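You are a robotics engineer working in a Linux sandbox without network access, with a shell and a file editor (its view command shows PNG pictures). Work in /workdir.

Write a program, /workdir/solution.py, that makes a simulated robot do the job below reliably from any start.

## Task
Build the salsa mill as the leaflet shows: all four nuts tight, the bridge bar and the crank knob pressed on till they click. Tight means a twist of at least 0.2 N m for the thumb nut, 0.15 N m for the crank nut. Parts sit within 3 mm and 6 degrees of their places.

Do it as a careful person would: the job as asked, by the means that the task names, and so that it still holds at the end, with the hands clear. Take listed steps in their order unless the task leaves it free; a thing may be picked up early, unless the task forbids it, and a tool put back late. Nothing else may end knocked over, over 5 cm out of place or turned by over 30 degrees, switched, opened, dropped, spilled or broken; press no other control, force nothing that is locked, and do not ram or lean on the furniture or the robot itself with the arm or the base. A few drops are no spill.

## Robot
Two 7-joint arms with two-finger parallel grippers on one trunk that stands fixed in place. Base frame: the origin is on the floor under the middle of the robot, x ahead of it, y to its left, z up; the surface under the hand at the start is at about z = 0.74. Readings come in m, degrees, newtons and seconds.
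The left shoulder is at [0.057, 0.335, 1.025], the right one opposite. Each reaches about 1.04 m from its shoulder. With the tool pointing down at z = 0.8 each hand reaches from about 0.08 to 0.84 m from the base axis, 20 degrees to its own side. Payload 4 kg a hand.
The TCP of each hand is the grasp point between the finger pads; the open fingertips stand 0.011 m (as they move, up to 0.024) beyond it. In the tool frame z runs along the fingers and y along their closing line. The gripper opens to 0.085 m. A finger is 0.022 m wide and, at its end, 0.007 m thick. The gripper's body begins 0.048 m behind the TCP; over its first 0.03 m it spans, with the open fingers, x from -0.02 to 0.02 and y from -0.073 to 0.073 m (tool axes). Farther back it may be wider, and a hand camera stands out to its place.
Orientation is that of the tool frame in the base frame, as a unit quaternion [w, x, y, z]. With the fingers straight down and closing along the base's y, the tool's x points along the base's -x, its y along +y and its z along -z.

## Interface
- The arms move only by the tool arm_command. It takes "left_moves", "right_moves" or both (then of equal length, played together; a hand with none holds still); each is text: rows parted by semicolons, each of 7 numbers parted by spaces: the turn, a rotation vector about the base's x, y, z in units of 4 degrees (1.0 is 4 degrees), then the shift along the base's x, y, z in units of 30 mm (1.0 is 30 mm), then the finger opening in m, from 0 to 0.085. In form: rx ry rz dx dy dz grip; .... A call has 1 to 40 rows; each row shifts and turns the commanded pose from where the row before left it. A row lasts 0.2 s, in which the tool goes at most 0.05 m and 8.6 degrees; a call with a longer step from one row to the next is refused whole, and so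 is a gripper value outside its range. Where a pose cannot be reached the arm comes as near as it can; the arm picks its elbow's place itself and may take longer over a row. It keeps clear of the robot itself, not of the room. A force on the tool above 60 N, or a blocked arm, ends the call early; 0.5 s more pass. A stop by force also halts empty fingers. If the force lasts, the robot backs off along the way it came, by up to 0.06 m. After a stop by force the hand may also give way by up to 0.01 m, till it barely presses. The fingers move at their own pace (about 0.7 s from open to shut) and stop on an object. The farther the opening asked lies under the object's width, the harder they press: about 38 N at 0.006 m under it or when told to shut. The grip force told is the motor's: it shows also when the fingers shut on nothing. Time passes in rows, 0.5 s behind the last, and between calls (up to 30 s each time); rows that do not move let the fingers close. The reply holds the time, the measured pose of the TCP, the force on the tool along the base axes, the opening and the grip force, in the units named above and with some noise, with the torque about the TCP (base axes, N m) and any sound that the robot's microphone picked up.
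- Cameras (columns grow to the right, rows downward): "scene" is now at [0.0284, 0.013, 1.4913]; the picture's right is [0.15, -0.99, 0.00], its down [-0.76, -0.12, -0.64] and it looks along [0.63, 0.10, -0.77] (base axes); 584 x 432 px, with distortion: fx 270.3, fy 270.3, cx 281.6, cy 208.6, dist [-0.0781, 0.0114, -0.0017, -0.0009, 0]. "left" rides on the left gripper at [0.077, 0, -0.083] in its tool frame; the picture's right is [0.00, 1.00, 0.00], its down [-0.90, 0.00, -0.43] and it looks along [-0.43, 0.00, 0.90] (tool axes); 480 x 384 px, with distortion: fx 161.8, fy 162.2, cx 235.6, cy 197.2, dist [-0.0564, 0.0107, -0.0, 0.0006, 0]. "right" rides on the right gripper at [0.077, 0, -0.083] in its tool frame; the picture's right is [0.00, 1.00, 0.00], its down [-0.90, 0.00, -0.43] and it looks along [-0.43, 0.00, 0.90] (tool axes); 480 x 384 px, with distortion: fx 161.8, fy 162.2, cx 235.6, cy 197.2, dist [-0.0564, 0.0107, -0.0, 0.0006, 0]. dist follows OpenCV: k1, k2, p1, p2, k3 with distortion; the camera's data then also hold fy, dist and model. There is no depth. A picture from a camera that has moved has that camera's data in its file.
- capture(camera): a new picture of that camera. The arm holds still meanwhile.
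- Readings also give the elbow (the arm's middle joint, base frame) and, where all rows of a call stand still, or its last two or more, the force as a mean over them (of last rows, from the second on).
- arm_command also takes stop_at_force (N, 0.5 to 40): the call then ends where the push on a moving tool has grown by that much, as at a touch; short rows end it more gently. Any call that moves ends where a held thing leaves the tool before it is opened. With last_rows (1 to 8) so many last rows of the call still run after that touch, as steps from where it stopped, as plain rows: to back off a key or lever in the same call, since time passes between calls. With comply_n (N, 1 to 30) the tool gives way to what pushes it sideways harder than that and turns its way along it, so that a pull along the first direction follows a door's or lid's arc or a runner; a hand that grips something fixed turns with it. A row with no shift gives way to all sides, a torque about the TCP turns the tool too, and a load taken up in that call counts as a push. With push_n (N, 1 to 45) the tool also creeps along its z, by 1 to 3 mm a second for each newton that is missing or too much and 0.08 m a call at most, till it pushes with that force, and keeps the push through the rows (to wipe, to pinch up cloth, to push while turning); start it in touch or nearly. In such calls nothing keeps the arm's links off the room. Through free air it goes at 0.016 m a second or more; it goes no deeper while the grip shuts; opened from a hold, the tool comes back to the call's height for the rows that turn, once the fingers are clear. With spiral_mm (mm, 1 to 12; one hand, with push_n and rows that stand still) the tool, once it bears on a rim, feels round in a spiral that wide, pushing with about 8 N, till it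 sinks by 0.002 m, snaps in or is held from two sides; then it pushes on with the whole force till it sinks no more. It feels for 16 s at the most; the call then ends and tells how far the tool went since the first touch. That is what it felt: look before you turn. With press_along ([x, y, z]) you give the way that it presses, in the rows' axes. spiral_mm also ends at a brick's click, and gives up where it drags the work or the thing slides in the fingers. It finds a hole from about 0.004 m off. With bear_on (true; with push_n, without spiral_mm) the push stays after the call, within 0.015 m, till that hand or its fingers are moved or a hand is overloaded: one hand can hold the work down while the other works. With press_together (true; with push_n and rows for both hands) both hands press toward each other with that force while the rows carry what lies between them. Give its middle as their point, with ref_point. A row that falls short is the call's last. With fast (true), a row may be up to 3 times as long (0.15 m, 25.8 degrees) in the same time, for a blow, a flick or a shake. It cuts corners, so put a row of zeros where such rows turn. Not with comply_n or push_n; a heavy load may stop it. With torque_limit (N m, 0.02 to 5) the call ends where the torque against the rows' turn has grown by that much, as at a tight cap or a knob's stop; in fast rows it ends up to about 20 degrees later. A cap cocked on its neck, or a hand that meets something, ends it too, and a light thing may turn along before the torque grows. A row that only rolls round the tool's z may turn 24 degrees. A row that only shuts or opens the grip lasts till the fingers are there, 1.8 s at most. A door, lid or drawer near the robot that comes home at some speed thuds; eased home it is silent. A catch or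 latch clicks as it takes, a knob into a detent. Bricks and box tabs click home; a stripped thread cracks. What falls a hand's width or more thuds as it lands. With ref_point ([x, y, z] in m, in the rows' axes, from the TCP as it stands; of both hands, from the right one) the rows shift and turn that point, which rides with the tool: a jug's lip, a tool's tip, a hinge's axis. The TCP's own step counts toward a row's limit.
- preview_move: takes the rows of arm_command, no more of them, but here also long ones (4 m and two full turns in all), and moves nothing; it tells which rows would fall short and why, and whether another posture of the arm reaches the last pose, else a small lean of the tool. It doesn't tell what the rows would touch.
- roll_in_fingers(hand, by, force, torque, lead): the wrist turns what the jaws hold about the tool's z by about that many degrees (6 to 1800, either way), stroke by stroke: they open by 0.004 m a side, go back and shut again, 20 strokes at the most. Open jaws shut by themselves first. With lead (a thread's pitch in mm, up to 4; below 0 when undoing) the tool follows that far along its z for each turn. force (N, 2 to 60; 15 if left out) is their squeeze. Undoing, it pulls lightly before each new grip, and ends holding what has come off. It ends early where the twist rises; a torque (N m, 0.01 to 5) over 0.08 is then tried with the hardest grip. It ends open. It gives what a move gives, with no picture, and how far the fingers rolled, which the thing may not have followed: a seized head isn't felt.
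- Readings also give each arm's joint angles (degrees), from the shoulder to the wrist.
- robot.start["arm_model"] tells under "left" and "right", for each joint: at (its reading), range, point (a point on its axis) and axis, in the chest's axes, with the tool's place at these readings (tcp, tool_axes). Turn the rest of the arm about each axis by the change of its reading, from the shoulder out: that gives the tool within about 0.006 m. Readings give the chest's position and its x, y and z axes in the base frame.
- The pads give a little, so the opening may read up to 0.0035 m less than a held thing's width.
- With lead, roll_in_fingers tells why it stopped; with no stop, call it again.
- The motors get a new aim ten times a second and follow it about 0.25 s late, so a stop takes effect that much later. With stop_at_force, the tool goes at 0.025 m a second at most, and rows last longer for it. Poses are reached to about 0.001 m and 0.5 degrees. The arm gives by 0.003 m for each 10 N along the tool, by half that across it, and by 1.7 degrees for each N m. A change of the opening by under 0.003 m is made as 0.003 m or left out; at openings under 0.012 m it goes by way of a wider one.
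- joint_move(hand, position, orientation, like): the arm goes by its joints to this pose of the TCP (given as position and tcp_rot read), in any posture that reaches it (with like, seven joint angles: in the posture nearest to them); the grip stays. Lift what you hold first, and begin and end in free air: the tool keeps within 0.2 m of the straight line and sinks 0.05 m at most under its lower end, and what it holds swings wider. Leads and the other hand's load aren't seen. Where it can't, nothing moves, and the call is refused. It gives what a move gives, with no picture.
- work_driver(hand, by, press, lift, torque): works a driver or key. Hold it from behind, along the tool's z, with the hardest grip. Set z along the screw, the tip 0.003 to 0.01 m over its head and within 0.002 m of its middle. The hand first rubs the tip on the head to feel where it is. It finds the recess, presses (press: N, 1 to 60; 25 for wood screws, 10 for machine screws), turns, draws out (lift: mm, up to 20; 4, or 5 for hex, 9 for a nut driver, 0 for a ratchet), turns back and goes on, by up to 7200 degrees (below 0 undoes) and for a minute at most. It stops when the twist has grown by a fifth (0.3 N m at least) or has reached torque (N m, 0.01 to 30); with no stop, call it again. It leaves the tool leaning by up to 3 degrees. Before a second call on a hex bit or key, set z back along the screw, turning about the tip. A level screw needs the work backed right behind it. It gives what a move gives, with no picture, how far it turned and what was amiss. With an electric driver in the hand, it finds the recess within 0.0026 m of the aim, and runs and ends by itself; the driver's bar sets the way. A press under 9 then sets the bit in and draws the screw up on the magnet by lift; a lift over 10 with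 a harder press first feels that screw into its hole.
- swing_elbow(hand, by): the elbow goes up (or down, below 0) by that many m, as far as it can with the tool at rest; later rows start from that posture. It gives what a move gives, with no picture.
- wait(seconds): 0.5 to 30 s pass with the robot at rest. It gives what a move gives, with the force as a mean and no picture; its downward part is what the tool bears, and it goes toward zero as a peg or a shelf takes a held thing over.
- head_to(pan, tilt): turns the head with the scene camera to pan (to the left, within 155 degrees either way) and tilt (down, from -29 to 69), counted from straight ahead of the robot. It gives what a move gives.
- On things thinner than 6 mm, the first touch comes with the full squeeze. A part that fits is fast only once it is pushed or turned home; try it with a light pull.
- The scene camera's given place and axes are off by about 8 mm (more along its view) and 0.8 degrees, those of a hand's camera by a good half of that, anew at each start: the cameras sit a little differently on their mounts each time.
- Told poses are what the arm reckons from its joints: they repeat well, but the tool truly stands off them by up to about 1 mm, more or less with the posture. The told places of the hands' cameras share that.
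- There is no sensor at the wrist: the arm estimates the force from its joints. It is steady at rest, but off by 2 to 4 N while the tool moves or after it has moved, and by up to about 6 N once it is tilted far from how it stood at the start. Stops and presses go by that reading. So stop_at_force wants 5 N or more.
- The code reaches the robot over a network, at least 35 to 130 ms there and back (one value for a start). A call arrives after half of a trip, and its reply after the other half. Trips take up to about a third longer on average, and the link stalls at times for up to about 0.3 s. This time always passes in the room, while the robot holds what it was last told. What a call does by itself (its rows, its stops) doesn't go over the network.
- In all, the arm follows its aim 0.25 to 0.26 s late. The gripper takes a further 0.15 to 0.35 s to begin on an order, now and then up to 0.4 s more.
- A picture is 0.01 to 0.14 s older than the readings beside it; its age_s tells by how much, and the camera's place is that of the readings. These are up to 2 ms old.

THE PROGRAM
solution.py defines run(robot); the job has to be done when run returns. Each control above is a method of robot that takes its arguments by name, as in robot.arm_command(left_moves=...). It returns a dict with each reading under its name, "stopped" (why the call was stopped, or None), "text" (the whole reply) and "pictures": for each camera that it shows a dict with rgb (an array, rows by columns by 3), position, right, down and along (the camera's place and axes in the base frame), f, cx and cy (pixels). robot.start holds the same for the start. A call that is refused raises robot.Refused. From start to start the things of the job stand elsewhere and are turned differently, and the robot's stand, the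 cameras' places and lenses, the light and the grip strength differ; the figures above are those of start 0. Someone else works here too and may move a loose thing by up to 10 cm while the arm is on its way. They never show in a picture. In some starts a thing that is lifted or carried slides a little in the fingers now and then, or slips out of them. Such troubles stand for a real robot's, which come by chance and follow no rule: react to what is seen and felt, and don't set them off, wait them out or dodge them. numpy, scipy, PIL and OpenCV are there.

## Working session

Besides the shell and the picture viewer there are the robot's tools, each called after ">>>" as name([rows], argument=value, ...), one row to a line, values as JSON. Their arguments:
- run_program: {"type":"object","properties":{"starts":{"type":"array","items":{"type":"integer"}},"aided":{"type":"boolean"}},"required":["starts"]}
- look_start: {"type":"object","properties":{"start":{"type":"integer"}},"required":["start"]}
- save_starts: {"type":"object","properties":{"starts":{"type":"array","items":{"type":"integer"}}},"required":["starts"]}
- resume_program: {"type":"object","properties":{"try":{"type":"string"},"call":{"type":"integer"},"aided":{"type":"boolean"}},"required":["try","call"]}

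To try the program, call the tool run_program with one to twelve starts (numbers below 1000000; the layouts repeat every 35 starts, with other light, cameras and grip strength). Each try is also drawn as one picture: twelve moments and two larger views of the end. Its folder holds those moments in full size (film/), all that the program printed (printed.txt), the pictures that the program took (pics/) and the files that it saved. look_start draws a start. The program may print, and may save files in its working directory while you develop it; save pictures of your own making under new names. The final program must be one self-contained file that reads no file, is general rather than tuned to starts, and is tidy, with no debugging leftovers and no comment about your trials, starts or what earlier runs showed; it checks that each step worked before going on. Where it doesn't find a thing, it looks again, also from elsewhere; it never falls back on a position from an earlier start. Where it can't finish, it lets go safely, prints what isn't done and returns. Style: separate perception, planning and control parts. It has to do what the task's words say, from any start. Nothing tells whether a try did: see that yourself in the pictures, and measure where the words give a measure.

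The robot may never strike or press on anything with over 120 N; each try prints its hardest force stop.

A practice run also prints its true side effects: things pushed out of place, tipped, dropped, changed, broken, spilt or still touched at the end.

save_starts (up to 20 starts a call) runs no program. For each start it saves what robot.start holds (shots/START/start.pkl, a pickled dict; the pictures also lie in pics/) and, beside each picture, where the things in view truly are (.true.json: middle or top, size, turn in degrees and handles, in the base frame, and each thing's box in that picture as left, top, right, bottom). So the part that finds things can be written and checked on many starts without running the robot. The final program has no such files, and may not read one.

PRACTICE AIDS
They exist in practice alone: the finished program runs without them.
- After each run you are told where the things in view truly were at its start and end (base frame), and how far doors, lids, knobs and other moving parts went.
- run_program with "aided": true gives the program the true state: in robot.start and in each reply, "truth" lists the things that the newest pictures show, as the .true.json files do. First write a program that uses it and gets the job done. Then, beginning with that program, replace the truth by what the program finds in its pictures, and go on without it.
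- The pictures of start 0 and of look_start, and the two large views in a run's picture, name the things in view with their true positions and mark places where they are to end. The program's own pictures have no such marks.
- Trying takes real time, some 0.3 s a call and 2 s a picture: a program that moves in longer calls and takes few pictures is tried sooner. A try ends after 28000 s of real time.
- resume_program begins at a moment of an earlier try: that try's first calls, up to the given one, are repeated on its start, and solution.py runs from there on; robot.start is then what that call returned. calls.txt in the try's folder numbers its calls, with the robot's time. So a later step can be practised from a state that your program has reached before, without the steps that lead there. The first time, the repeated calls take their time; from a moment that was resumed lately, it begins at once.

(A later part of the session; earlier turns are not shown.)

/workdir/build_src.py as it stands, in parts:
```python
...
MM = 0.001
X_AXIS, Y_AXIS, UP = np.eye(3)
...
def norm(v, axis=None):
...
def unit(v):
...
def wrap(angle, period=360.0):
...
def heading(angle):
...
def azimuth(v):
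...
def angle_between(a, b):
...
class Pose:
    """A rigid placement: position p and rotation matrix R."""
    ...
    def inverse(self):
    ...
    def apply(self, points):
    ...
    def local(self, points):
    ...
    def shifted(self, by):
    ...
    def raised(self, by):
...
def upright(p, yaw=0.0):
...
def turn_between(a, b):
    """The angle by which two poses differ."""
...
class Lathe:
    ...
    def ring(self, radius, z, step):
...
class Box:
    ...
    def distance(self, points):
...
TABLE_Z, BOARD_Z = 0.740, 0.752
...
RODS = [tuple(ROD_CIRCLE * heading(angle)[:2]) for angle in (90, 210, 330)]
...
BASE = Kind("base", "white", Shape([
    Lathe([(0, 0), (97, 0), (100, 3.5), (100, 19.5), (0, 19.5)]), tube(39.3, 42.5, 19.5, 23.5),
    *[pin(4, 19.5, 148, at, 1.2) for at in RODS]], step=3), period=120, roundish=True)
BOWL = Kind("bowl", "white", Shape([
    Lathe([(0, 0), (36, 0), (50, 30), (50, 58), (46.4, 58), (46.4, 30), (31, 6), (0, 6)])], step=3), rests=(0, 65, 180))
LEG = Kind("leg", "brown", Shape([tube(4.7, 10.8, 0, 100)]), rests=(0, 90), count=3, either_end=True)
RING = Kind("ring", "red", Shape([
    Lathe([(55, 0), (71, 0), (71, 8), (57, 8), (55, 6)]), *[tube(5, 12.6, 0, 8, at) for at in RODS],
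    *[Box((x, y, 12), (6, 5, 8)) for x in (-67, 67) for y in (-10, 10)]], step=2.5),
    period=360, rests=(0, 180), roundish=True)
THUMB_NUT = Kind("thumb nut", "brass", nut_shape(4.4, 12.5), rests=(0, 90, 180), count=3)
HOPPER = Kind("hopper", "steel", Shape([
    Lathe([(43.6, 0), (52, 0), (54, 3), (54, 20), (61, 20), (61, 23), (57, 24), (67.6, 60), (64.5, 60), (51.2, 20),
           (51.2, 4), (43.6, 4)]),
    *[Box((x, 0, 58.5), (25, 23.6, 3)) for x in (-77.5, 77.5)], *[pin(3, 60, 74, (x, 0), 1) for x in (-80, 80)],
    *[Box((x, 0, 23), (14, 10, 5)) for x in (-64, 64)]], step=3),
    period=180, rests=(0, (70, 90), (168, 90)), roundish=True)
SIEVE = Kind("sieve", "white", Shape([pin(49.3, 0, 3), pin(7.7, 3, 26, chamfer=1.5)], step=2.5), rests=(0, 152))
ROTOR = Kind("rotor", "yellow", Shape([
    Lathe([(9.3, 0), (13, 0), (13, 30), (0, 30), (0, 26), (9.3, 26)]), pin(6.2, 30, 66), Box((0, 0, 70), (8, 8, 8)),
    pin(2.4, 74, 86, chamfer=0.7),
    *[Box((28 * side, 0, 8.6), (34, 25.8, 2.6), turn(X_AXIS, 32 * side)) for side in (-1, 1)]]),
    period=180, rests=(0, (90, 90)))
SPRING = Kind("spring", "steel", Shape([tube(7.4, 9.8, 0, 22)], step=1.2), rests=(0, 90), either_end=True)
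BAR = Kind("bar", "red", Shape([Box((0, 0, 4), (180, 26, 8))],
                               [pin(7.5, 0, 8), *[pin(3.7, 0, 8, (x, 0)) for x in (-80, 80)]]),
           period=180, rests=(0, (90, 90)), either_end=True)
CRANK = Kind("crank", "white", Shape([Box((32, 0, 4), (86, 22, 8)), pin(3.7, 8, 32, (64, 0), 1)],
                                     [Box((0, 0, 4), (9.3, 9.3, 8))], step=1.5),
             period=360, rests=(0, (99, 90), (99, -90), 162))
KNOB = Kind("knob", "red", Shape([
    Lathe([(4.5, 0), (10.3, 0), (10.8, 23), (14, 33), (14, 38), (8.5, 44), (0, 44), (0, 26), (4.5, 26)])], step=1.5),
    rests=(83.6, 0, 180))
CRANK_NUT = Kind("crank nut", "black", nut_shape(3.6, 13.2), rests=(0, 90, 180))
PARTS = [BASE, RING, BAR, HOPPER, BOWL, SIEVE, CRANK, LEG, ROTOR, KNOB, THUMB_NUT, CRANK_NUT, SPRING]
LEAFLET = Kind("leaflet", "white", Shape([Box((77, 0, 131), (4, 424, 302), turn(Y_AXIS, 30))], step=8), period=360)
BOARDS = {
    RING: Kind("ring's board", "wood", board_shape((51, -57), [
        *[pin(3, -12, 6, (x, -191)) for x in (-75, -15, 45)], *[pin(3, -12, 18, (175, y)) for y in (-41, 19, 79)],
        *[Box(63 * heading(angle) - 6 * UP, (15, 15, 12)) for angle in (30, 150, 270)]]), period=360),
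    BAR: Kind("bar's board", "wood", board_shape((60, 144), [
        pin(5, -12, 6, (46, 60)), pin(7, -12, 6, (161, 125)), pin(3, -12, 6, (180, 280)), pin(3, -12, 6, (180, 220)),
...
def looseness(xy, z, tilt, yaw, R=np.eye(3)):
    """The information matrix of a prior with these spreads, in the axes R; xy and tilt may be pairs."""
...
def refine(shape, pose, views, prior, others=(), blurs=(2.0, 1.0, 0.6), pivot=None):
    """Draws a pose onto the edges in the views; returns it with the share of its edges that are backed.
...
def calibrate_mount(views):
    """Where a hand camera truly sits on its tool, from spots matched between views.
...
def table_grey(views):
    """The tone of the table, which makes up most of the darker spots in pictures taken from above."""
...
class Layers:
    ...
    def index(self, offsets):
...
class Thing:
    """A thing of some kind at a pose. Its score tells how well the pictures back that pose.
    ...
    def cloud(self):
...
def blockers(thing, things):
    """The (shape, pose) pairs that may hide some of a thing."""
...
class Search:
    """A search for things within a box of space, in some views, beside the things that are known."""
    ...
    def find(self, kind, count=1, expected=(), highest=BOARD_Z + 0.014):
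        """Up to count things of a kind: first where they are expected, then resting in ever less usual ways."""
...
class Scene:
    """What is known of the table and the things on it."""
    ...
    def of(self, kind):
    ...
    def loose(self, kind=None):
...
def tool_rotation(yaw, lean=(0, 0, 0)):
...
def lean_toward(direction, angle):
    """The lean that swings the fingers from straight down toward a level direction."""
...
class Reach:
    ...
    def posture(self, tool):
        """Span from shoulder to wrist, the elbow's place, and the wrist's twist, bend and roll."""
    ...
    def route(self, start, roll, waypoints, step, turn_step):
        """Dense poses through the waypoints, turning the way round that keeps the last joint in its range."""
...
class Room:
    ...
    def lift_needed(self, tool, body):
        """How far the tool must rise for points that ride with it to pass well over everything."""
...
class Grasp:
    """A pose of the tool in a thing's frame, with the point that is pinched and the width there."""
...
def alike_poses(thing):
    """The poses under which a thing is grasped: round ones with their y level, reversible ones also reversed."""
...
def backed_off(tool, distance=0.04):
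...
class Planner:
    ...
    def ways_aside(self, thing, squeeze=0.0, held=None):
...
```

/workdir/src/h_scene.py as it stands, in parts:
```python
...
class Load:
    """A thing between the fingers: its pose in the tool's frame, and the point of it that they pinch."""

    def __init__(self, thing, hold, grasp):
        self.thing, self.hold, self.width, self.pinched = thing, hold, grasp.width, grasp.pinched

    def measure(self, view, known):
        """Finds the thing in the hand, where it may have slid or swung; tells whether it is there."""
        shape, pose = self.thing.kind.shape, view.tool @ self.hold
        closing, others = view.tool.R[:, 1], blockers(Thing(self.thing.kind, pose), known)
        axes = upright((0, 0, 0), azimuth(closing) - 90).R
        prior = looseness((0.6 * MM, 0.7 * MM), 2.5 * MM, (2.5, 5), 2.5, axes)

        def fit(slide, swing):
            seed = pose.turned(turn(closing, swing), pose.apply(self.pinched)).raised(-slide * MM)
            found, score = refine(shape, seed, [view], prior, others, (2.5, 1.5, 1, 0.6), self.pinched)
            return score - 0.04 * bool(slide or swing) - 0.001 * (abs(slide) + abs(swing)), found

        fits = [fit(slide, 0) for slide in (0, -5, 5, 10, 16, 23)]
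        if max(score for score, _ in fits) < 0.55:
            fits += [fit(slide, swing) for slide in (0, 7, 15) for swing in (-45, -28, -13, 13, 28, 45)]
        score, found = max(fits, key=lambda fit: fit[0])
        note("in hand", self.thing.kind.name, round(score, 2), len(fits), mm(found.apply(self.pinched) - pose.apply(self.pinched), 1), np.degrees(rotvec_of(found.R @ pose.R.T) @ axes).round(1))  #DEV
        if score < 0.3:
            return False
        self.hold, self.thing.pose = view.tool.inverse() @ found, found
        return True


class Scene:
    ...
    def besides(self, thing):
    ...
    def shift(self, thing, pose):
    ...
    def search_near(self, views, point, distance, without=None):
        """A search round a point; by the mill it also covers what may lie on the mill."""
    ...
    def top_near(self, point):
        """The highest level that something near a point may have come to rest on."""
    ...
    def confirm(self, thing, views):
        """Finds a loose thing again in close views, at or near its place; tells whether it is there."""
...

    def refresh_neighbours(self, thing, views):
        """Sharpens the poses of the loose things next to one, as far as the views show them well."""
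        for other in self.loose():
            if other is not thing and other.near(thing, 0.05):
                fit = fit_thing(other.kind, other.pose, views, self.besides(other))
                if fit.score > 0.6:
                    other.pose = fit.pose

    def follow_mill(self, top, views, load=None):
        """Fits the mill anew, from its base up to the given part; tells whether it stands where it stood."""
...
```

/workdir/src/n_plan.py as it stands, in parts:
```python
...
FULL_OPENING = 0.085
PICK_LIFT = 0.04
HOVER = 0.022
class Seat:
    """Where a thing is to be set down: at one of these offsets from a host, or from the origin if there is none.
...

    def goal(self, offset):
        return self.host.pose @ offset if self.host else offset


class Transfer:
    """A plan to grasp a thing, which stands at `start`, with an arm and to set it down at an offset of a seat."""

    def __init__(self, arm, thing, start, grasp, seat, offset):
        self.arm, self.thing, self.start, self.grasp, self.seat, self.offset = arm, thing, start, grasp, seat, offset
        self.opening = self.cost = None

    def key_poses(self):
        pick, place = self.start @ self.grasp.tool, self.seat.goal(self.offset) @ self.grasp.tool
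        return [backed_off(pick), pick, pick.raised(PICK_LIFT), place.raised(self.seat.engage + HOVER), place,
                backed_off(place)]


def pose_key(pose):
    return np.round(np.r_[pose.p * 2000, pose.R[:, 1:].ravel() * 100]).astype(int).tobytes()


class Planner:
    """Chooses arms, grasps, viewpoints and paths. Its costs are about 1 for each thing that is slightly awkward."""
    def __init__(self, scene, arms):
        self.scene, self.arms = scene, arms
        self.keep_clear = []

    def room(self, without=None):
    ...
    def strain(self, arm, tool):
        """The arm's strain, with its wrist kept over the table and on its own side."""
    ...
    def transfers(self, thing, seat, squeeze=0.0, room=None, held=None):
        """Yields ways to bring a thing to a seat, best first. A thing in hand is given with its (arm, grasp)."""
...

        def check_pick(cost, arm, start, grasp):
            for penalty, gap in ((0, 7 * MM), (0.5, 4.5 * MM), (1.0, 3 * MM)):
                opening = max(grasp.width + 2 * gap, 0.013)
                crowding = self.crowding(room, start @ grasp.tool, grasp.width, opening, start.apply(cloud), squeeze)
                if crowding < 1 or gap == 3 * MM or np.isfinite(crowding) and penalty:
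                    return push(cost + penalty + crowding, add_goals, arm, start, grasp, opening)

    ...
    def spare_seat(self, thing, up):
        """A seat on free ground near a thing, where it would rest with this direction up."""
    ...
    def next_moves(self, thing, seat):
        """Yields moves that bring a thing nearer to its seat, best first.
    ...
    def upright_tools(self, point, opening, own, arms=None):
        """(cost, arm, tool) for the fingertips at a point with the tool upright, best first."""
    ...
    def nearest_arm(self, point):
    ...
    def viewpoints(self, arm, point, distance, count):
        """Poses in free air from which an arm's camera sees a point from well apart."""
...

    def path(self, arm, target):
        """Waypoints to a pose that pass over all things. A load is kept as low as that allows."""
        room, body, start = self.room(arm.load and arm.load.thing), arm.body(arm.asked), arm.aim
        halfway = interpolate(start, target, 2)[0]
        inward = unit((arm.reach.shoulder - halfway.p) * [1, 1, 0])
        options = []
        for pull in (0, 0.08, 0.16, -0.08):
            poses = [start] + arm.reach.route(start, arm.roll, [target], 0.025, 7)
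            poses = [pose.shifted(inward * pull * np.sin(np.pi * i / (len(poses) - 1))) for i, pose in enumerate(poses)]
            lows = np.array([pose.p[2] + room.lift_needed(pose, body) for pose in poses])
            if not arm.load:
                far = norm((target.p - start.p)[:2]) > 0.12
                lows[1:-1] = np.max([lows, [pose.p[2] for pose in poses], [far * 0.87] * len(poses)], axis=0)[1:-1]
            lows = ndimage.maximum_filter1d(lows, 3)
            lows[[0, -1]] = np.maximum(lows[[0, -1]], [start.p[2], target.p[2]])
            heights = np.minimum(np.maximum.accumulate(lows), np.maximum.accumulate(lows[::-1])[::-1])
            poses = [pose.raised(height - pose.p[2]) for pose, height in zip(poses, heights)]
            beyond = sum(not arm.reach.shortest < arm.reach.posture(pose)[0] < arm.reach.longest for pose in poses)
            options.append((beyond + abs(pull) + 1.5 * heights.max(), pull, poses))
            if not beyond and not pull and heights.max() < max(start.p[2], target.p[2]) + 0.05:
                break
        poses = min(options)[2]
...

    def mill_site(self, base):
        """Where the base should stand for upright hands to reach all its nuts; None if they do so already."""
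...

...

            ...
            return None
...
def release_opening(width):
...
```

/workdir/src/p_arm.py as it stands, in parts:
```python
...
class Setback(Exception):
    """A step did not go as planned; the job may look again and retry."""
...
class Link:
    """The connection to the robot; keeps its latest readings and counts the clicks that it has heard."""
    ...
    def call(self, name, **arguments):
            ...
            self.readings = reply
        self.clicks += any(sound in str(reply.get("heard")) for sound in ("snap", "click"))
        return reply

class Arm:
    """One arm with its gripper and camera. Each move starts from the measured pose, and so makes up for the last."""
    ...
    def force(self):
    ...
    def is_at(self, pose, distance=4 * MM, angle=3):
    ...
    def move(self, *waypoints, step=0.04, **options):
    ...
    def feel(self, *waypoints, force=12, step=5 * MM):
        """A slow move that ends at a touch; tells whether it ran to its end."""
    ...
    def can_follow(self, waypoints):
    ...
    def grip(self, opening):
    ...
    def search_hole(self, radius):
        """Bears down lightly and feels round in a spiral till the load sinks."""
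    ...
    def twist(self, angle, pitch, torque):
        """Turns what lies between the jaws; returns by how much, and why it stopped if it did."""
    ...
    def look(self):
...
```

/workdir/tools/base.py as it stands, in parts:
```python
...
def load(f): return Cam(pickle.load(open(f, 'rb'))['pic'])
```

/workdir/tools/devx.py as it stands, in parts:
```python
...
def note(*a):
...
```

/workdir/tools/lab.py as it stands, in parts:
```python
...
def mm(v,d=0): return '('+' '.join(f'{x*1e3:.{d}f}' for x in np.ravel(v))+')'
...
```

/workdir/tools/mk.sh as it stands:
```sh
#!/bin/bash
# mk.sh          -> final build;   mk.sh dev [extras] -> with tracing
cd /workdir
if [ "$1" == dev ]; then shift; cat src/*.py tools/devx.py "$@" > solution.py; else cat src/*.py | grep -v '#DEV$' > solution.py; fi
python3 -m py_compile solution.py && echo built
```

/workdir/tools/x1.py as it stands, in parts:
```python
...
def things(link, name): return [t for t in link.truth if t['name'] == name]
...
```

```bash
cd /workdir; python3 - <<'EOF'
import re
p='src/p_arm.py'; s=open(p).read()
s=s.replace('''        self.clicks += any(sound in str(reply.get("heard")) for sound in ("snap", "click"))
''','''        sounds = [line for line in reply.get("text", "").splitlines() if line.startswith("heard")]
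        self.clicks += any("snap" in line or "click" in line for line in sounds)
''')
open(p,'w').write(s)

p='src/n_plan.py'; s=open(p).read()
s=s.replace('''    def goal(self, offset):
        return self.host.pose @ offset if self.host else offset

''','''    def goal(self, offset):
        return self.host.pose @ offset if self.host else offset

    def nearest_goal(self, thing):
        """Of the poses that count as seated, the one most like the thing's."""
        return min(map(self.goal, self.offsets), key=lambda goal: misplacement(thing, goal))


def seat_on(host, z, engage, slack, at=(0, 0), yaws=range(0, 360, 15)):
    """A seat on a part of the mill, from measures in millimetres."""
    return Seat(host, [upright(np.r_[at, z] * MM, yaw) for yaw in yaws], engage * MM, slack * MM)


def misplacement(thing, goal):
    """How far a thing is from a goal; up to 1 it counts as being there."""
    def error(pose):
        angle = turn_between(pose, goal) if thing.kind.period else angle_between(pose.axis, goal.axis)
        return max(norm(pose.p - goal.p) / (3 * MM), angle / (7 if thing.kind.shape.radius < 0.06 else 4))
    return min(map(error, alike_poses(thing)))

''')
s=s.replace('''        self.opening = self.cost = None

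''','''        self.opening = self.cost = None

    def resembles(self, other):
        mine, theirs = self.start @ self.grasp.tool, other.start @ other.grasp.tool
        return self.arm is other.arm and norm(mine.p - theirs.p) < 0.012 and turn_between(mine, theirs) < 25

''')
s=s.replace('''        self.keep_clear = []
''','''        self.keep_clear, self.failed = [], []
''')
s=s.replace('''        def check_pick(cost, arm, start, grasp):
''','''        def check_pick(cost, arm, start, grasp):
            cost += 2 * sum(map(Transfer(arm, thing, start, grasp, seat, None).resembles, self.failed))
''')
a=s.index('    def path(self, arm, target):'); b=s.index('    def mill_site')
s=s[:a]+'''    def path(self, arm, target, opening):
        """Waypoints from above an arm's pose to above a target that pass over all things, as low as that allows."""
        room, body, start = self.room(arm.load and arm.load.thing), arm.body(opening), arm.pose
        straight = [start] + arm.reach.route(start, arm.roll, [target], 0.03, 7)
        inward = unit((arm.reach.shoulder - (start.p + target.p) / 2) * [1, 1, 0])
        options = []
        for pull in (0, 0.08, 0.16, -0.08):
            poses = [pose.shifted(inward * pull * np.sin(np.pi * i / (len(straight) - 1)))
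                     for i, pose in enumerate(straight)]
            lows = np.array([pose.p[2] + room.lift_needed(pose, body) for pose in poses])
            if not arm.load:
                far = norm((target.p - start.p)[:2]) > 0.12
                lows[1:-1] = np.max([lows, [pose.p[2] for pose in poses], [far * 0.87] * len(poses)], axis=0)[1:-1]
            lows = ndimage.maximum_filter1d(lows, 3)
            lows[[0, -1]] = np.maximum(lows[[0, -1]], [start.p[2], target.p[2]])
            heights = np.minimum(np.maximum.accumulate(lows), np.maximum.accumulate(lows[::-1])[::-1])
            poses = [pose.raised(height - pose.p[2]) for pose, height in zip(poses, heights)]
            beyond = sum(not arm.reach.shortest < arm.reach.posture(pose)[0] < arm.reach.longest for pose in poses)
            options.append((beyond + abs(pull) + 1.5 * heights.max(), pull, poses))
            if not beyond and not pull and heights.max() < max(start.p[2], target.p[2]) + 0.05:
                break
        return min(options)[2]

    def crank_holds(self, crank):
        """(cost, arm, tool) for fingers that straddle the pin of a crank at this pose from outside, best first."""
        options = []
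        for arm, swing, lean in itertools.product(self.arms, (0, -15, 15, -30, 30), (55, 65)):
            outward = heading(crank.yaw + swing)
            R = tool_rotation(azimuth(outward) + 180, lean_toward(-outward, lean))
            tool = backed_off(Pose(crank.apply(np.array([64, 2.8, 22]) * MM), R), 0.012)
            cost = (self.strain(arm, tool) + self.strain(arm, backed_off(tool, 0.05)) + abs(swing) / 25 + lean / 50
                    + abs(wrap(azimuth(outward) - 105 * arm.side)) / 40)
            options.append((cost, arm, tool))
        return sorted(options, key=lambda option: option[0])

    def ring_yaws(self, base):
        """The ring's yaws on the base that leave the crank where one hand can hold it, best first."""
        costs = {yaw: self.crank_holds(base.pose @ upright(UP * 0.181, yaw))[0][0] for yaw in (0, 120, 240)}
        return [yaw for yaw in sorted(costs, key=costs.get) if costs[yaw] <= min(costs.values()) + 0.7]

'''+s[b:]
open(p,'w').write(s)
EOF
cat > tools/pl.py <<'EOF'
import sys; sys.path.insert(0,'/workdir/tools')
from lab import *
import time
ALL={k.name:k for k in PARTS+[LEAFLET]+list(BOARDS.values())}
class FakeRobot:
    def __init__(s,n): s.start=pickle.load(open(f'/workdir/shots/{n}/start.pkl','rb'))
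def setup(s):
    S=Scene(); S.low,S.high,T=pickle.load(open(f'/tmp/scene{s}.pkl','rb')); S.things=[Thing(ALL[n],Pose(p,R)) for n,p,R in T]
    link=Link(FakeRobot(s)); arms=[Arm(link,'left'),Arm(link,'right')]
    return S,arms,Planner(S,arms)
if __name__=='__main__':
  for s in map(int,sys.argv[1:]):
    S,arms,P=setup(s); base=S.of(BASE)[0]; t0=time.time(); site=P.mill_site(base)
    out=f'{s}: base {mm(base.pose.p[:2])} front {S.low[0]:.2f} site {None if site is None else mm(site[:2])}'
    if site is not None:
        way=[base.pose.p+(site-base.pose.p)*k for k in np.linspace(0,1,8)]
        out+=' inway '+str([t.kind.name for t in S.loose() if min(norm((t.cloud-w)[:,:2],axis=1).min() for w in way)<0.115])
        out+=' boardgap '+str([round(1e3*min(b.kind.shape.bodies[0].distance(b.pose.local(np.array([[*w[:2],BOARD_Z]])))[0] for w in way)) for b in P.room().boards])
        base.pose.p=site
    def install(kind,seat):
        global out
        thing=min(S.loose(kind),key=lambda t:norm(t.middle-seat.goal(seat.offsets[0]).p))
        for k in range(4):
            t1=time.time(); plan=next(P.next_moves(thing,seat),None)
            if plan is None: out+=f' | {kind.name} NONE'; break
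            plan.thing.pose=plan.seat.goal(plan.offset)
            kp=plan.key_poses()
            if plan.cost>2.5 or plan.seat is not seat or time.time()-t1>4: out+=f' | {plan.thing.kind.name}{"" if plan.seat is seat else " ASIDE"} {plan.arm.name[0]} c{plan.cost:.1f} lean{angle_between(kp[1].axis,-UP):.0f}/{angle_between(kp[4].axis,-UP):.0f} {time.time()-t1:.0f}s'
            if plan.seat is seat: break
        else: out+=' LOOP'
        if plan is None or plan.seat is not seat: thing.pose=seat.goal(seat.offsets[0])
        thing.host=seat.host; return thing
    install(BOWL,seat_on(base,19.5,4,3))
    for rod in RODS: install(LEG,seat_on(base,19.5,128.5,40,rod))
    yaws=P.ring_yaws(base); ring=install(RING,seat_on(base,120,28,15,yaws=yaws))
    for rod in RODS:
        n=install(THUMB_NUT,seat_on(base,135.5,12.5,8,rod)); n.pose=n.pose.raised(-.0075)
        o=P.upright_tools(n.pose.apply(UP*.007),.038,n)
        if not o: out+=' | NOSCREW'
    hop=install(HOPPER,seat_on(ring,-12,20,2.5,yaws=(0,180))); sv=install(SIEVE,seat_on(hop,4,16,8))
    ro=install(ROTOR,seat_on(sv,3,23,15,yaws=[hop.pose.yaw-sv.pose.yaw+k for k in (0,180)])); install(SPRING,seat_on(ro,30,56,30))
    install(BAR,seat_on(hop,60,33,3,yaws=(0,180)))
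    cr=install(CRANK,seat_on(ro,66,20,4,yaws=[180*round(wrap(ring.pose.yaw-ro.pose.yaw)/180)])); install(CRANK_NUT,seat_on(ro,80,6,4))
    c,a,t=P.crank_holds(cr.pose)[0]; out+=f' | hold {a.name[0]} az{cr.pose.yaw:.0f} c{c:.1f}'
    install(KNOB,seat_on(cr,8,24,14,(64,0)))
    print(out,f'| {time.time()-t0:.0f}s',flush=True)
EOF
export OMP_NUM_THREADS=1; timeout 500 python3 tools/pl.py 0 1
```

```text
0: base (659 150) front 0.39 site (519 110) inway ['spring'] boardgap [135, 123] | rotor ASIDE r c1.3 lean4/15 6s | rotor l c3.6 lean45/45 2s | spring NONE | hold r az-81 c1.7 | knob r c5.9 lean39/45 1s | 131s
1: base (622 91) front 0.34 site (552 71) inway [] boardgap [196, 123] | thumb nut l c4.5 lean28/15 1s | hold r az-84 c1.6 | knob ASIDE r c0.3 lean6/6 2s | knob r c3.1 lean24/60 2s | 18s
```

```bash
cd /workdir; python3 - <<'EOF'
p='tools/pl.py'; s=open(p).read()
s=s.replace('''        base.pose.p=site
''','''        P.keep_clear+=way
        for t in [t for t in S.loose() if min(norm((t.cloud-w)[:,:2],axis=1).min() for w in way)<0.115]:
            plan=next(P.ways_aside(t),None)
            if plan: t.pose=plan.seat.goal(plan.offset); out+=f' {t.kind.name}->{mm(t.pose.p)} c{plan.cost:.1f}'
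            else: out+=' STUCK'
        base.pose.p=site
''')
s=s.replace('''{time.time()-t1:.0f}s'
''','''{time.time()-t1:.0f}s'+('' if plan.seat is seat else mm(plan.thing.pose.p))
''')
open(p,'w').write(s)
EOF
export OMP_NUM_THREADS=1; (timeout 550 python3 tools/pl.py 0 2 3 4 5 6 7 > /tmp/p1.txt 2>&1 &); timeout 550 python3 tools/pl.py 11 13 14 15 16 17 18 19 > /tmp/p2.txt 2>&1; sleep 5; cat /tmp/p1.txt /tmp/p2.txt
```

```text
0: base (659 150) front 0.39 site (519 110) inway ['spring'] boardgap [135, 123] spring->(433 -17 740) c0.2 | rotor ASIDE r c1.3 lean4/15 6s(719 -225 765) | rotor l c3.6 lean45/45 2s | hold r az-81 c1.7 | knob r c5.9 lean39/45 1s | 25s
2: base (443 91) front 0.34 site None | thumb nut l c4.6 lean30/30 1s | crank r c2.8 lean15/15 1s | hold l az84 c1.6 | knob r c3.1 lean24/60 1s | 17s
3: base (588 8) front 0.34 site (558 18) inway [] boardgap [163, 154] | hold r az-95 c1.3 | 14s
4: base (524 136) front 0.29 site (504 126) inway [] boardgap [166, 134] | rotor ASIDE r c6.2 lean43/60 1s(608 -397 740) | hold r az-90 c1.5 | knob r c2.7 lean24/60 2s | 19s
5: base (563 151) front 0.34 site (503 121) inway ['spring'] boardgap [163, 132] spring->(388 18 740) c0.2 | rotor r c5.9 lean45/45 0s | hold r az-88 c1.5 | knob ASIDE r c1.2 lean21/21 6s(587 -91 762) | 24s
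6: base (575 150) front 0.34 site (495 140) inway ['sieve', 'spring'] boardgap [143, 125] sieve->(493 -52 752) c0.4 spring->(543 443 752) c0.3 | hold r az-90 c1.5 | 16s
7: base (625 100) front 0.39 site (565 50) inway ['sieve'] boardgap [136, 134] sieve->(488 633 740) c0.4 | hold r az-90 c1.5 | knob r c2.6 lean24/60 3s | 16s
11: base (544 101) front 0.29 site None | thumb nut NONE | thumb nut l c4.9 lean25/45 1s | crank nut r c3.2 lean14/0 1s | hold r az-89 c1.5 | knob r c4.7 lean27/60 2s | 22s
13: base (701 40) front 0.44 site (561 50) inway ['sieve'] boardgap [157, 125] sieve->(538 -483 740) c0.8 | thumb nut NONE | hold r az-91 c1.4 | knob r c3.9 lean27/60 1s | 18s
14: base (645 -2) front 0.39 site (555 18) inway ['thumb nut'] boardgap [175, 132] thumb nut->(458 163 740) c0.3 | hold r az-89 c1.5 | knob ASIDE r c0.2 lean6/6 3s(576 -318 762) | knob r c3.0 lean24/60 2s | 19s
15: base (593 -37) front 0.34 site (563 -47) inway [] boardgap [163, 127] | thumb nut l c3.9 lean21/45 1s | hold r az-92 c1.4 | knob ASIDE r c1.4 lean6/6 2s(584 -388 762) | knob r c2.8 lean24/60 2s | 18s
16: base (490 60) front 0.39 site None | crank r c2.5 lean15/15 1s | crank nut r c3.6 lean22/45 1s | hold l az117 c1.8 | knob r c2.6 lean24/60 1s | 14s
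17: base (638 96) front 0.39 site (528 96) inway ['thumb nut'] boardgap [137, 130] thumb nut->(533 398 752) c0.2 | sieve l c0.9 lean15/15 5s | hold r az-84 c1.6 | knob ASIDE r c0.2 lean6/6 1s(587 -389 750) | knob r c3.0 lean24/60 1s | 21s
18: base (612 -3) front 0.39 site (552 7) inway ['thumb nut'] boardgap [167, 133] thumb nut->(583 233 752) c0.2 | hold r az-64 c2.2 | knob r c7.1 lean27/60 2s | 14s
19: base (579 96) front 0.34 site (529 96) inway [] boardgap [158, 130] | sieve l c0.9 lean15/15 5s | hold r az-90 c1.5 | knob r c3.6 lean30/60 1s | 19s
```

```bash
cd /workdir; cat > src/q_skills.py <<'EOF'


# ======================================================================================
# Control: skills
# ======================================================================================

# Poses for a view of one half of the table: x, y, z, yaw, lean ahead, lean outward.
SURVEY = [(0.45, 0.45, 0.97, 65, 0, 0), (0.62, 0.45, 0.97, 130, 10, 10), (0.68, 0.28, 0.97, 175, 25, 0),
          (0.55, 0.48, 0.96, 245, 5, 20), (0.40, 0.25, 0.96, 290, -10, 5), (0.55, 0.05, 0.94, 270, 10, -15),
          (0.66, 0.03, 0.95, 180, 30, -10), (0.56, 0.12, 0.94, 100, 5, 0), (0.44, 0.0, 0.95, 40, 0, -15)]
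MOST_PRESS = 52


class Skills:
    """What the hands can do. One arm works at a time while the other waits at its side."""

    def __init__(self, link, scene):
        self.link, self.scene = link, scene
        self.arms = [Arm(link, "left"), Arm(link, "right")]
        self.planner = Planner(scene, self.arms)

    # ---- getting about ----

    def other(self, arm):
        return self.arms[arm is self.arms[0]]

    def use(self, arm):
        self.park(self.other(arm))

    def park(self, arm):
        home = Pose([0.36, 0.45 * arm.side, 1.08], tool_rotation(170 * arm.side))
        if not arm.is_at(home, 0.05, 180):
            self.travel(arm, home)

    def travel(self, arm, target, opening=None):
        """Lifts the hand, takes it over all things and lets it down to a pose; near things it goes by touch."""
        opening = arm.asked if opening is None else opening
        for _ in range(3):
            way = self.planner.path(arm, target, opening)
            rise = way[0].p[2] - arm.pose.p[2]
            if rise > 0.012 and not arm.feel(arm.pose.raised(min(rise, 0.05)), force=20):
                continue
            arm.asked = opening
            drop = way[-1].p[2] - target.p[2]
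            if not arm.move(*way, target.raised(min(drop, 0.05) if drop > 0.012 else 0)):
                self.regain_posture(arm, way[-1])
            elif drop > 0.012 and not arm.feel(target, force=15):
                break
            if arm.is_at(target, 0.008):
                return
        raise Setback(f"the {arm.name} hand did not get to where it was sent")

    def regain_posture(self, arm, target):
        """Gets an arm that fell short on its way over to the target by its joints, well above all things."""
        high = max(self.planner.room().tops[:160].max() + 0.07, arm.pose.p[2]) if not arm.is_at(target, 0.03, 15) else None
        note("regain", arm.name, high)  #DEV
        if high:
            arm.move(arm.pose.raised(min(high, 1.08) - arm.pose.p[2]))
            x, y, z, w = Rotation.from_matrix(target.R).as_quat()
            self.link.call("joint_move", hand=arm.name, position=[*target.p[:2], max(min(high, 1.08), target.p[2])],
                           orientation=[w, x, y, z])

    def close_in(self, arm, tool):
        """Advances the open hand along its axis to a pose, by touch."""
        for back in (0.02, 0.008, 0):
            if not arm.feel(backed_off(tool, back)) and not arm.is_at(backed_off(tool, back), 2.5 * MM):
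                self.withdraw(arm)
                raise Setback(f"something is in the {arm.name} hand's way")

    def withdraw(self, arm, opening=None):
        if opening is not None:
            arm.grip(opening)
        arm.feel(backed_off(arm.pose), force=20)

    # ---- looking ----

    def survey(self, arm):
        """Views of the half of the table on an arm's side."""
        self.use(arm)
        room, views = self.planner.room(), []
        for x, y, z, yaw, ahead, outward in SURVEY:
            lean = lean_toward(X_AXIS, ahead) + lean_toward(Y_AXIS * arm.side, outward)
            tool = Pose([x, 0.05 + y * arm.side, z], tool_rotation(yaw * arm.side, lean))
            tool = tool.raised(max(room.lift_needed(tool, arm.body(FULL_OPENING)), 0))
            if arm.reach.posture(tool)[0] < arm.reach.longest:
                self.travel(arm, tool, FULL_OPENING)
                views.append(arm.look())
        return views

    def look_at(self, point, distance, count=2, arm=None):
        arm = arm or self.planner.nearest_arm(point)
        self.use(arm)
        views = []
        for tool in self.planner.viewpoints(arm, point, distance, count):
            self.travel(arm, tool, None if arm.load else FULL_OPENING)
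            views.append(arm.look())
        if not views:
            raise Setback("no hand can get a view of the place")
        return views

    # ---- taking and setting down ----

    def take_hold(self, plan):
        """Looks once more from just short of the grasp, closes in and shuts the fingers."""
        arm, thing, grasp = plan.arm, plan.thing, plan.grasp
        self.travel(arm, backed_off(plan.start @ grasp.tool), plan.opening)
        self.scene.shift(thing, plan.start)
        if not self.scene.is_still_there(thing, arm.look()):
            raise Setback(f"the {thing.kind.name} is no longer where it was")
        self.planner.failed.append(plan)
        self.close_in(arm, thing.pose @ grasp.tool)
        arm.grip(0)
        if not max(grasp.width - 4.5 * MM, MM) < arm.opening < grasp.width + 3 * MM:
            self.withdraw(arm, max(plan.opening, arm.opening + 4 * MM))
            raise Setback(f"the fingers did not close on the {thing.kind.name} as planned")
        self.planner.failed.remove(plan)

    def pick(self, plan):
        arm, thing = plan.arm, plan.thing
        self.take_hold(plan)
        arm.load = Load(thing, arm.pose, plan.grasp)
        if not arm.feel(arm.pose.raised(PICK_LIFT), force=20):
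            self.planner.failed.append(plan)
            arm.feel(plan.start @ plan.grasp.tool)
            self.withdraw(arm, plan.opening)
            raise Setback(f"the {thing.kind.name} does not come away freely")
        arm.load.measure(arm.look(), self.scene.besides(thing))

    def hover(self, arm, seat):
        """Brings a load over its seat and looks at both; returns the pose that the load is to have."""
        load, room = arm.load, self.planner.room(arm.load.thing)
        for _ in range(4):
            ways = itertools.chain(*(self.planner.transfers(load.thing, seat, squeeze, room, (arm, load.grasp))
                                     for squeeze in (0, 2.5 * MM)))
            plan = next(ways, None)
            if plan is None:
                raise Setback(f"the {load.thing.kind.name} cannot be set down the way it lies in the fingers")
            self.travel(arm, plan.key_poses()[3])
            view = arm.look()
            load.measure(view, self.scene.besides(load.thing))
            if seat.host and not self.scene.follow_mill(seat.host, [view], load):
                self.find_mill(arm)
                continue
            goal = seat.goal(plan.offset)
            if arm.is_at((goal @ load.grasp.tool).raised(seat.engage + HOVER), 0.01, 6):
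                return goal
        raise Setback(f"the {load.thing.kind.name} does not keep still in the fingers")

    def lower(self, arm, seat, goal):
        """Lets a load down onto its seat by touch; tells whether it went deep enough."""
        tool = goal @ arm.load.grasp.tool
        for height in (0.011, 0.004):
            arm.feel(tool.raised(seat.engage + height))
        touched = not arm.feel(tool.raised(seat.engage + 2 * MM), tool.raised(-2.5 * MM), force=10, step=4 * MM)
        note("lowered", touched, mm(arm.pose.p - tool.p, 1))  #DEV
        if touched and seat.host and arm.pose.p[2] - tool.p[2] > seat.slack:
            arm.search_hole(3 * MM)
            note("spiral", mm(arm.pose.p - tool.p, 1))  #DEV
        return not seat.host or arm.pose.p[2] - tool.p[2] <= seat.slack

    def set_down(self, arm, seat):
        thing = arm.load.thing
        for _ in range(3):
            goal = self.hover(arm, seat)
            if self.lower(arm, seat, goal):
                arm.load.measure(arm.look(), self.scene.besides(thing))
                note("before release", mm(thing.pose.p - goal.p, 1), round(turn_between(thing.pose, goal), 1))  #DEV
                if not seat.host or seat.would_take(thing, goal):
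                    self.withdraw(arm, release_opening(arm.opening))
                    thing.pose = goal
                    return
        raise Setback(f"the {thing.kind.name} does not go onto its seat")

    def carry_out(self, plans):
        """Makes the first of these moves that the robot itself finds to be within its reach."""
        for plan in itertools.islice(plans, 12):
            self.use(plan.arm)
            note("plan", plan.thing.kind.name, plan.arm.name, "seat" if plan.seat.host else "aside", round(plan.cost, 1), "lean", [round(angle_between(p.axis, -UP)) for p in plan.key_poses()[1::3]], "open", mm(plan.opening))  #DEV
            if plan.arm.can_follow(plan.key_poses()):
                self.pick(plan)
                self.set_down(plan.arm, plan.seat)
                return plan
            self.planner.failed.append(plan)
        raise Setback("no grasp is within reach")

    def empty_hands(self):
        """Puts whatever the hands hold on free ground."""
        for arm in self.arms:
            for squeeze in (0, 2.5 * MM, 0.01):
                load = arm.load
                plan = load and next(self.planner.ways_aside(load.thing, squeeze, (arm, load.grasp)), None)
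                if plan:
                    self.set_down(arm, plan.seat)
            if arm.load:
                self.set_down(arm, self.planner.spare_seat(arm.load.thing, arm.load.thing.pose.R[2]))

    def find_mill(self, arm=None):
        base = self.scene.of(BASE)[0]
        if not self.scene.confirm(base, self.look_at(base.pose.p + UP * 0.04, 0.14, 3, arm)):
            raise Setback("the base is not to be seen")

    # ---- work on the mill ----

    def drag(self, base, shift):
        """Slides the base over the table by the rod that leads the way."""
        seat = Seat(None, [base.pose.shifted(shift)])
        ways = self.planner.transfers(base, seat)
        plan = next((way for way in ways if base.pose.R @ way.grasp.pinched @ unit(shift) > 0.035), None)
        if plan is None:
            raise Setback("no rod of the base is within reach")
        self.use(plan.arm)
        note("drag", plan.arm.name, round(plan.cost, 1), mm(shift))  #DEV
        self.take_hold(plan)
        before = plan.arm.pose
        plan.arm.feel(before.shifted(shift), force=25)
        self.scene.shift(base, base.pose.shifted((plan.arm.pose.p - before.p) * [1, 1, 0]))
        self.withdraw(plan.arm, 0.03)

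    def upright_hand(self, point, opening, own, arms=None):
        """Brings a hand upright over a point; returns its arm and the pose that has its fingertips there."""
        for _, arm, tool in self.planner.upright_tools(point, opening, own, arms)[:6]:
            self.use(arm)
            if arm.can_follow([backed_off(tool), tool]):
                self.travel(arm, backed_off(tool), opening)
                return arm, tool
        raise Setback(f"no hand can reach the {own.kind.name} from above")

    def press(self, thing, spot):
        """Presses on a spot of a thing with the shut fingertips, ever harder till it clicks."""
        arm, tool = self.upright_hand(thing.pose.apply(np.array(spot) * MM), 0, thing)
        clicks = self.link.clicks
        arm.feel(tool.raised(0.015))
        unloaded = arm.force[2]
        arm.feel(tool.raised(-6 * MM), force=10, step=3 * MM)
        for _ in range(20):
            if self.link.clicks > clicks or arm.force[2] - unloaded > MOST_PRESS or arm.pose.p[2] < tool.p[2] - 0.01:
                break
            arm.move(arm.pose.raised(-1.5 * MM))
        arm.move(arm.pose.raised(0.05), step=0.015)

    def screw_down(self, arm, tool, pitch, torque):
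        """Turns the nut at this pose of the hand till it is tight; tells whether it is."""
        self.close_in(arm, tool)
        stops = 0
        for _ in range(8):
            rolled, reason = arm.twist(720, pitch, torque)
            stops = stops + 1 if "rose to the torque" in reason else 0
            if stops and rolled < 90 or "nothing" in reason:
                break
            arm.feel(tool)
        return stops > 0
EOF
cat > src/r_job.py <<'EOF'


# ======================================================================================
# The job
# ======================================================================================

class GiveUp(Exception):
    """A step cannot be finished."""


class Job:
    """The steps of the leaflet. Each is checked, and tried again from a fresh look if it did not work."""

    def __init__(self, robot):
        self.link, self.scene = Link(robot), Scene()
        self.hands = Skills(self.link, self.scene)
        self.planner = self.hands.planner
        self.last_seen = {}

    def persist(self, what, attempt, tries=10):
        """Repeats an attempt till it returns something."""
        for _ in range(tries):
            try:
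                self.hands.empty_hands()
                result = attempt()
                if result:
                    return result
            except Setback as setback:
                print(f"While trying to {what}: {setback}.")
                note("SETBACK", setback)  #DEV
                if isinstance(setback, Dropped):
                    self.lose(setback.thing)
        raise GiveUp(what)

    # ---- knowing where things are ----

    def take_stock(self):
        views = []
        for arm in self.hands.arms:
            own = self.hands.survey(arm)
            arm.camera.mount, doubt = calibrate_mount(own)
            arm.camera.grey = table_grey(own)
            note("mount", arm.name, mm(doubt, 2), len(own))  #DEV
            views += own
        self.scene.take_stock(views)
        return self.scene.of(BASE)

    def lose(self, thing):
        self.scene.things.remove(thing)
        self.last_seen[thing.kind] = thing.middle

    def hunt(self, kind):
        """Looks for a missing part: where it was last seen, round the mill, and then all over the table."""
        places = [self.last_seen.pop(kind)] if kind in self.last_seen else []
        for place in places:
            place = np.r_[place[:2], BOARD_Z + 0.02]
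            search = self.scene.search_near(self.hands.look_at(place, 0.17, 3), place, 0.19)
            found = search.find(kind, highest=self.scene.top_near(place))
            if found:
                break
        else:
            views = [view for arm in self.hands.arms for view in self.hands.survey(arm)]
            found = Search(views, self.scene.low, self.scene.high, self.scene.things, self.scene.ruled_out).find(kind)
        if not found:
            raise Setback(f"no {kind.name} is to be seen")
        self.scene.things += found

    def inspect(self, thing, seat=None):
        """Takes a close look at a loose thing, and at the mill if that is near; loses it if it is gone."""
        views = self.hands.look_at(thing.middle, 0.05 + 0.35 * thing.kind.shape.radius)
        if seat and seat.is_near(thing):
            self.scene.follow_mill(seat.host, views)
            if self.scene.sits_at(thing, seat.nearest_goal(thing), views):
                return
        if not self.scene.confirm(thing, views):
            self.lose(thing)
            raise Setback(f"the {thing.kind.name} is not where it was")
        self.scene.refresh_neighbours(thing, views)

    # ---- steps ----

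    def bring_base_near(self):
        """Makes one move toward having the base within easy reach; returns it once it is."""
        self.hands.find_mill()
        base = self.scene.of(BASE)[0]
        site = self.planner.mill_site(base)
        way = np.linspace(base.pose.p, base.pose.p if site is None else site, 8)
        if norm(way[-1] - way[0]) < 0.012:
            self.planner.keep_clear = [base.pose.p]
            return base
        self.planner.keep_clear = list(way)
        for thing in self.scene.loose():
            if min(norm((thing.cloud - point)[:, :2], axis=1).min() for point in way[1:]) < 0.112:
                self.inspect(thing)
                self.hands.carry_out(itertools.chain(self.planner.ways_aside(thing),
                                                     self.planner.ways_aside(thing, 2.5 * MM)))
                return None
        self.hands.drag(base, unit(site - way[0]) * min(norm(site - way[0]), 0.07))
        return None

    def install(self, kind, seat):
        """Brings a part of this kind onto a seat, and sees it sit there."""
        def attempt():
            if not self.scene.loose(kind):
                self.hunt(kind)
            thing = min(self.scene.loose(kind), key=lambda thing: norm(thing.pose.p - seat.nearest_goal(thing).p))
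            self.inspect(thing, seat)
            goal = seat.nearest_goal(thing)
            note("inspected", kind.name, mm(thing.pose.p), "off", mm(thing.pose.p - goal.p, 1), round(thing.pose.tilt, 1), round(misplacement(thing, goal), 2))  #DEV
            if misplacement(thing, goal) <= 1:
                thing.pose, thing.host = min(alike_poses(thing), key=lambda pose: pose.tilt), seat.host
                return thing
            self.hands.carry_out(self.planner.next_moves(thing, seat))
            return None
        return self.persist(f"put the {kind.name} in its place", attempt, 12)

    def tighten(self, nut, seated, pitch, torque, crank=None):
        """Screws a nut down to its seated height; with a crank, the other hand keeps that from turning."""
        hands, opening = self.hands, 2 * nut.kind.shape.cloud[:, 0].max() + 0.012
        goal = nut.host.pose.inverse() @ nut.pose
        goal = Pose([*goal.p[:2], seated * MM])

        def attempt():
            holder, hold = self.planner.crank_holds(crank)[0][1:] if crank else (None, None)
            point = (nut.host.pose @ goal).apply(UP * 7 * MM)
            arm, tool = hands.upright_hand(point, opening, nut, holder and [hands.other(holder)])
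            self.scene.follow_mill(nut, [arm.look()])
            tool = tool.shifted((nut.pose.p - point) * [1, 1, 0])
            try:
                if holder:
                    hands.travel(holder, backed_off(hold, 0.05), 0.035)
                    hands.close_in(holder, hold)
                    holder.grip(0.012)
                tight = hands.screw_down(arm, tool, pitch, torque)
            finally:
                hands.withdraw(arm, opening)
                if holder and holder.is_at(hold, 0.03, 20):
                    hands.withdraw(holder, 0.035)
            views = hands.look_at(point, 0.05, arm=arm)
            self.scene.follow_mill(nut.host, views)
            return self.scene.nut_is_down(nut, nut.host.pose @ goal, views) and tight
        self.persist(f"tighten the {nut.kind.name}", attempt, 4)

    def click_on(self, kind, seat, spots):
        clicks = self.link.clicks
        thing = self.install(kind, seat)
        spots = itertools.cycle(spots)

        def attempt():
            self.hands.press(thing, next(spots))
            return self.link.clicks > clicks
        self.persist(f"press the {kind.name} on till it clicks", attempt, 4)
        return thing

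    def build(self):
        self.persist("find the base", self.take_stock, 2)
        base = self.persist("bring the base within reach", self.bring_base_near, 16)
        self.install(BOWL, seat_on(base, 19.5, 4, 3))
        for rod in RODS:
            self.install(LEG, seat_on(base, 19.5, 128.5, 40, rod))
        ring = self.install(RING, seat_on(base, 120, 28, 15, yaws=self.planner.ring_yaws(base)))
        for rod in RODS:
            self.tighten(self.install(THUMB_NUT, seat_on(base, 135.5, 12.5, 8, rod)), 128, 1.25 * MM, 0.3)
        hopper = self.install(HOPPER, seat_on(ring, -12, 20, 2.5, yaws=(0, 180)))
        sieve = self.install(SIEVE, seat_on(hopper, 4, 16, 8))
        along = hopper.pose.yaw - sieve.pose.yaw
        rotor = self.install(ROTOR, seat_on(sieve, 3, 23, 15, yaws=(along, along + 180)))
        self.install(SPRING, seat_on(rotor, 30, 56, 30))
        self.click_on(BAR, seat_on(hopper, 60, 33, 3, yaws=(0, 180)), [(30, 0, 8), (-30, 0, 8)])
        ahead = 180 * round(wrap(ring.pose.yaw - rotor.pose.yaw) / 180)
        crank = self.install(CRANK, seat_on(rotor, 66, 20, 4, yaws=[ahead]))
        nut = self.install(CRANK_NUT, seat_on(rotor, 80, 6, 4))
        self.tighten(nut, 74, 1.0 * MM, 0.24, upright(crank.pose.p, ring.pose.yaw))
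        self.click_on(KNOB, seat_on(crank, 8, 24, 14, (64, 0)), [(0, 0, 44)])

    def clear_away(self):
        """Puts down what the hands hold and takes them well clear of the work."""
        for step in (self.hands.empty_hands, *(functools.partial(self.hands.park, arm) for arm in self.hands.arms)):
            try:
                step()
            except Setback as setback:
                print(f"While clearing away: {setback}.")


def run(robot):
    job = Job(robot)
    try:
        job.build()
        print("The salsa mill is built.")
    except GiveUp as step:
        print(f"Not done: could not {step}; the leaflet's later steps are left undone.")
    finally:
        job.clear_away()
EOF
python3 - <<'EOF'
p='/workdir/src/h_scene.py'; s=open(p).read()
s=s.replace('''    """A thing between the fingers: its pose in the tool's frame, and the point of it that they pinch."""

    def __init__(self, thing, hold, grasp):
        self.thing, self.hold, self.width, self.pinched = thing, hold, grasp.width, grasp.pinched
''','''    """A thing between the fingers: its pose in the tool's frame, and the point of it that they pinch."""

    def __init__(self, thing, tool, grasp):
        hold = tool.inverse() @ thing.pose
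        self.hold = hold.shifted(-Y_AXIS * hold.apply(grasp.pinched)[1])
        self.thing, self.width, self.pinched = thing, grasp.width, grasp.pinched

    @property
    def grasp(self):
        return Grasp(self.hold.inverse(), self.pinched, self.width)
''')
s=s.replace('''    def refresh_neighbours(''','''    def is_still_there(self, thing, view):
        """Checks a thing's pose in one more view, and sharpens it."""
        pose, score = refine(thing.kind.shape, thing.pose, [view], looseness(2 * MM, 0.7 * MM, 1, 2),
                             blockers(thing, self.besides(thing)))
        note("still there", thing.kind.name, round(score, 2), mm(pose.p - thing.pose.p, 1), round(turn_between(pose, thing.pose), 1))  #DEV
        if score < 0.38 or norm(pose.apply(thing.kind.shape.middle) - thing.middle) > 4 * MM:
            return False
        self.shift(thing, pose)
        return True

    def sits_at(self, thing, goal, views):
        """Whether a thing shows at a goal better than it does caught somewhere above it."""
        shape, others = thing.kind.shape, blockers(thing, self.besides(thing))
        pose, score = refine(shape, goal, views, looseness(1 * MM, 1.5 * MM, 2, 3), others)
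        rivals = [refine(shape, goal.raised(rise * MM), views, looseness(2 * MM, 4 * MM, 8, 8), others, (3, 2, 1, 0.6))
                  for rise in (5, 12, 22)]
        note("sits", thing.kind.name, round(score, 2), mm(pose.p - goal.p, 1), round(turn_between(pose, goal), 1), [(round(s, 2), mm(p.p - goal.p)) for p, s in rivals])  #DEV
        if score < max(0.35, *(rival - 0.05 for _, rival in rivals)):
            return False
        thing.pose = pose
        return True

    def nut_is_down(self, nut, goal, views):
        """Measures how high a nut stands on its thread; tells whether it is down at its goal."""
        fits = [refine(nut.kind.shape, goal.raised(rise * MM), views, looseness(1 * MM, 2 * MM, 1, 1),
                       blockers(nut, self.besides(nut))) for rise in (0, 3, 6)]
        nut.pose, score = max(fits, key=lambda fit: fit[1])
        note("nut", round(score, 2), mm(nut.pose.p - goal.p, 1))  #DEV
        return score > 0.35 and nut.pose.p[2] - goal.p[2] < 2 * MM

    def refresh_neighbours(''')
open(p,'w').write(s)
p='/workdir/src/n_plan.py'; s=open(p).read()
s=s.replace('''key=lambda goal: misplacement(thing, goal))

''','''key=lambda goal: misplacement(thing, goal))

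    def is_near(self, thing):
        return norm(thing.pose.p - self.nearest_goal(thing).p) < 0.01

    def would_take(self, thing, goal):
        """Whether a thing that is let go where it is would end up at the goal."""
        offset = thing.pose.p - goal.p
        return norm(offset[:2]) < 4 * MM and offset[2] < self.slack + 2 * MM and thing.pose.tilt < goal.tilt + 12

''')
s=s.replace('''        return max(norm(pose.p - goal.p) / (3 * MM), angle / (7 if thing.kind.shape.radius < 0.06 else 4))
''','''        return np.hypot(norm(pose.p - goal.p) / (3.5 * MM), angle / (8 if thing.kind.shape.radius < 0.06 else 5))
''')
open(p,'w').write(s)
EOF
tools/mk.sh dev
```

```text
built
```

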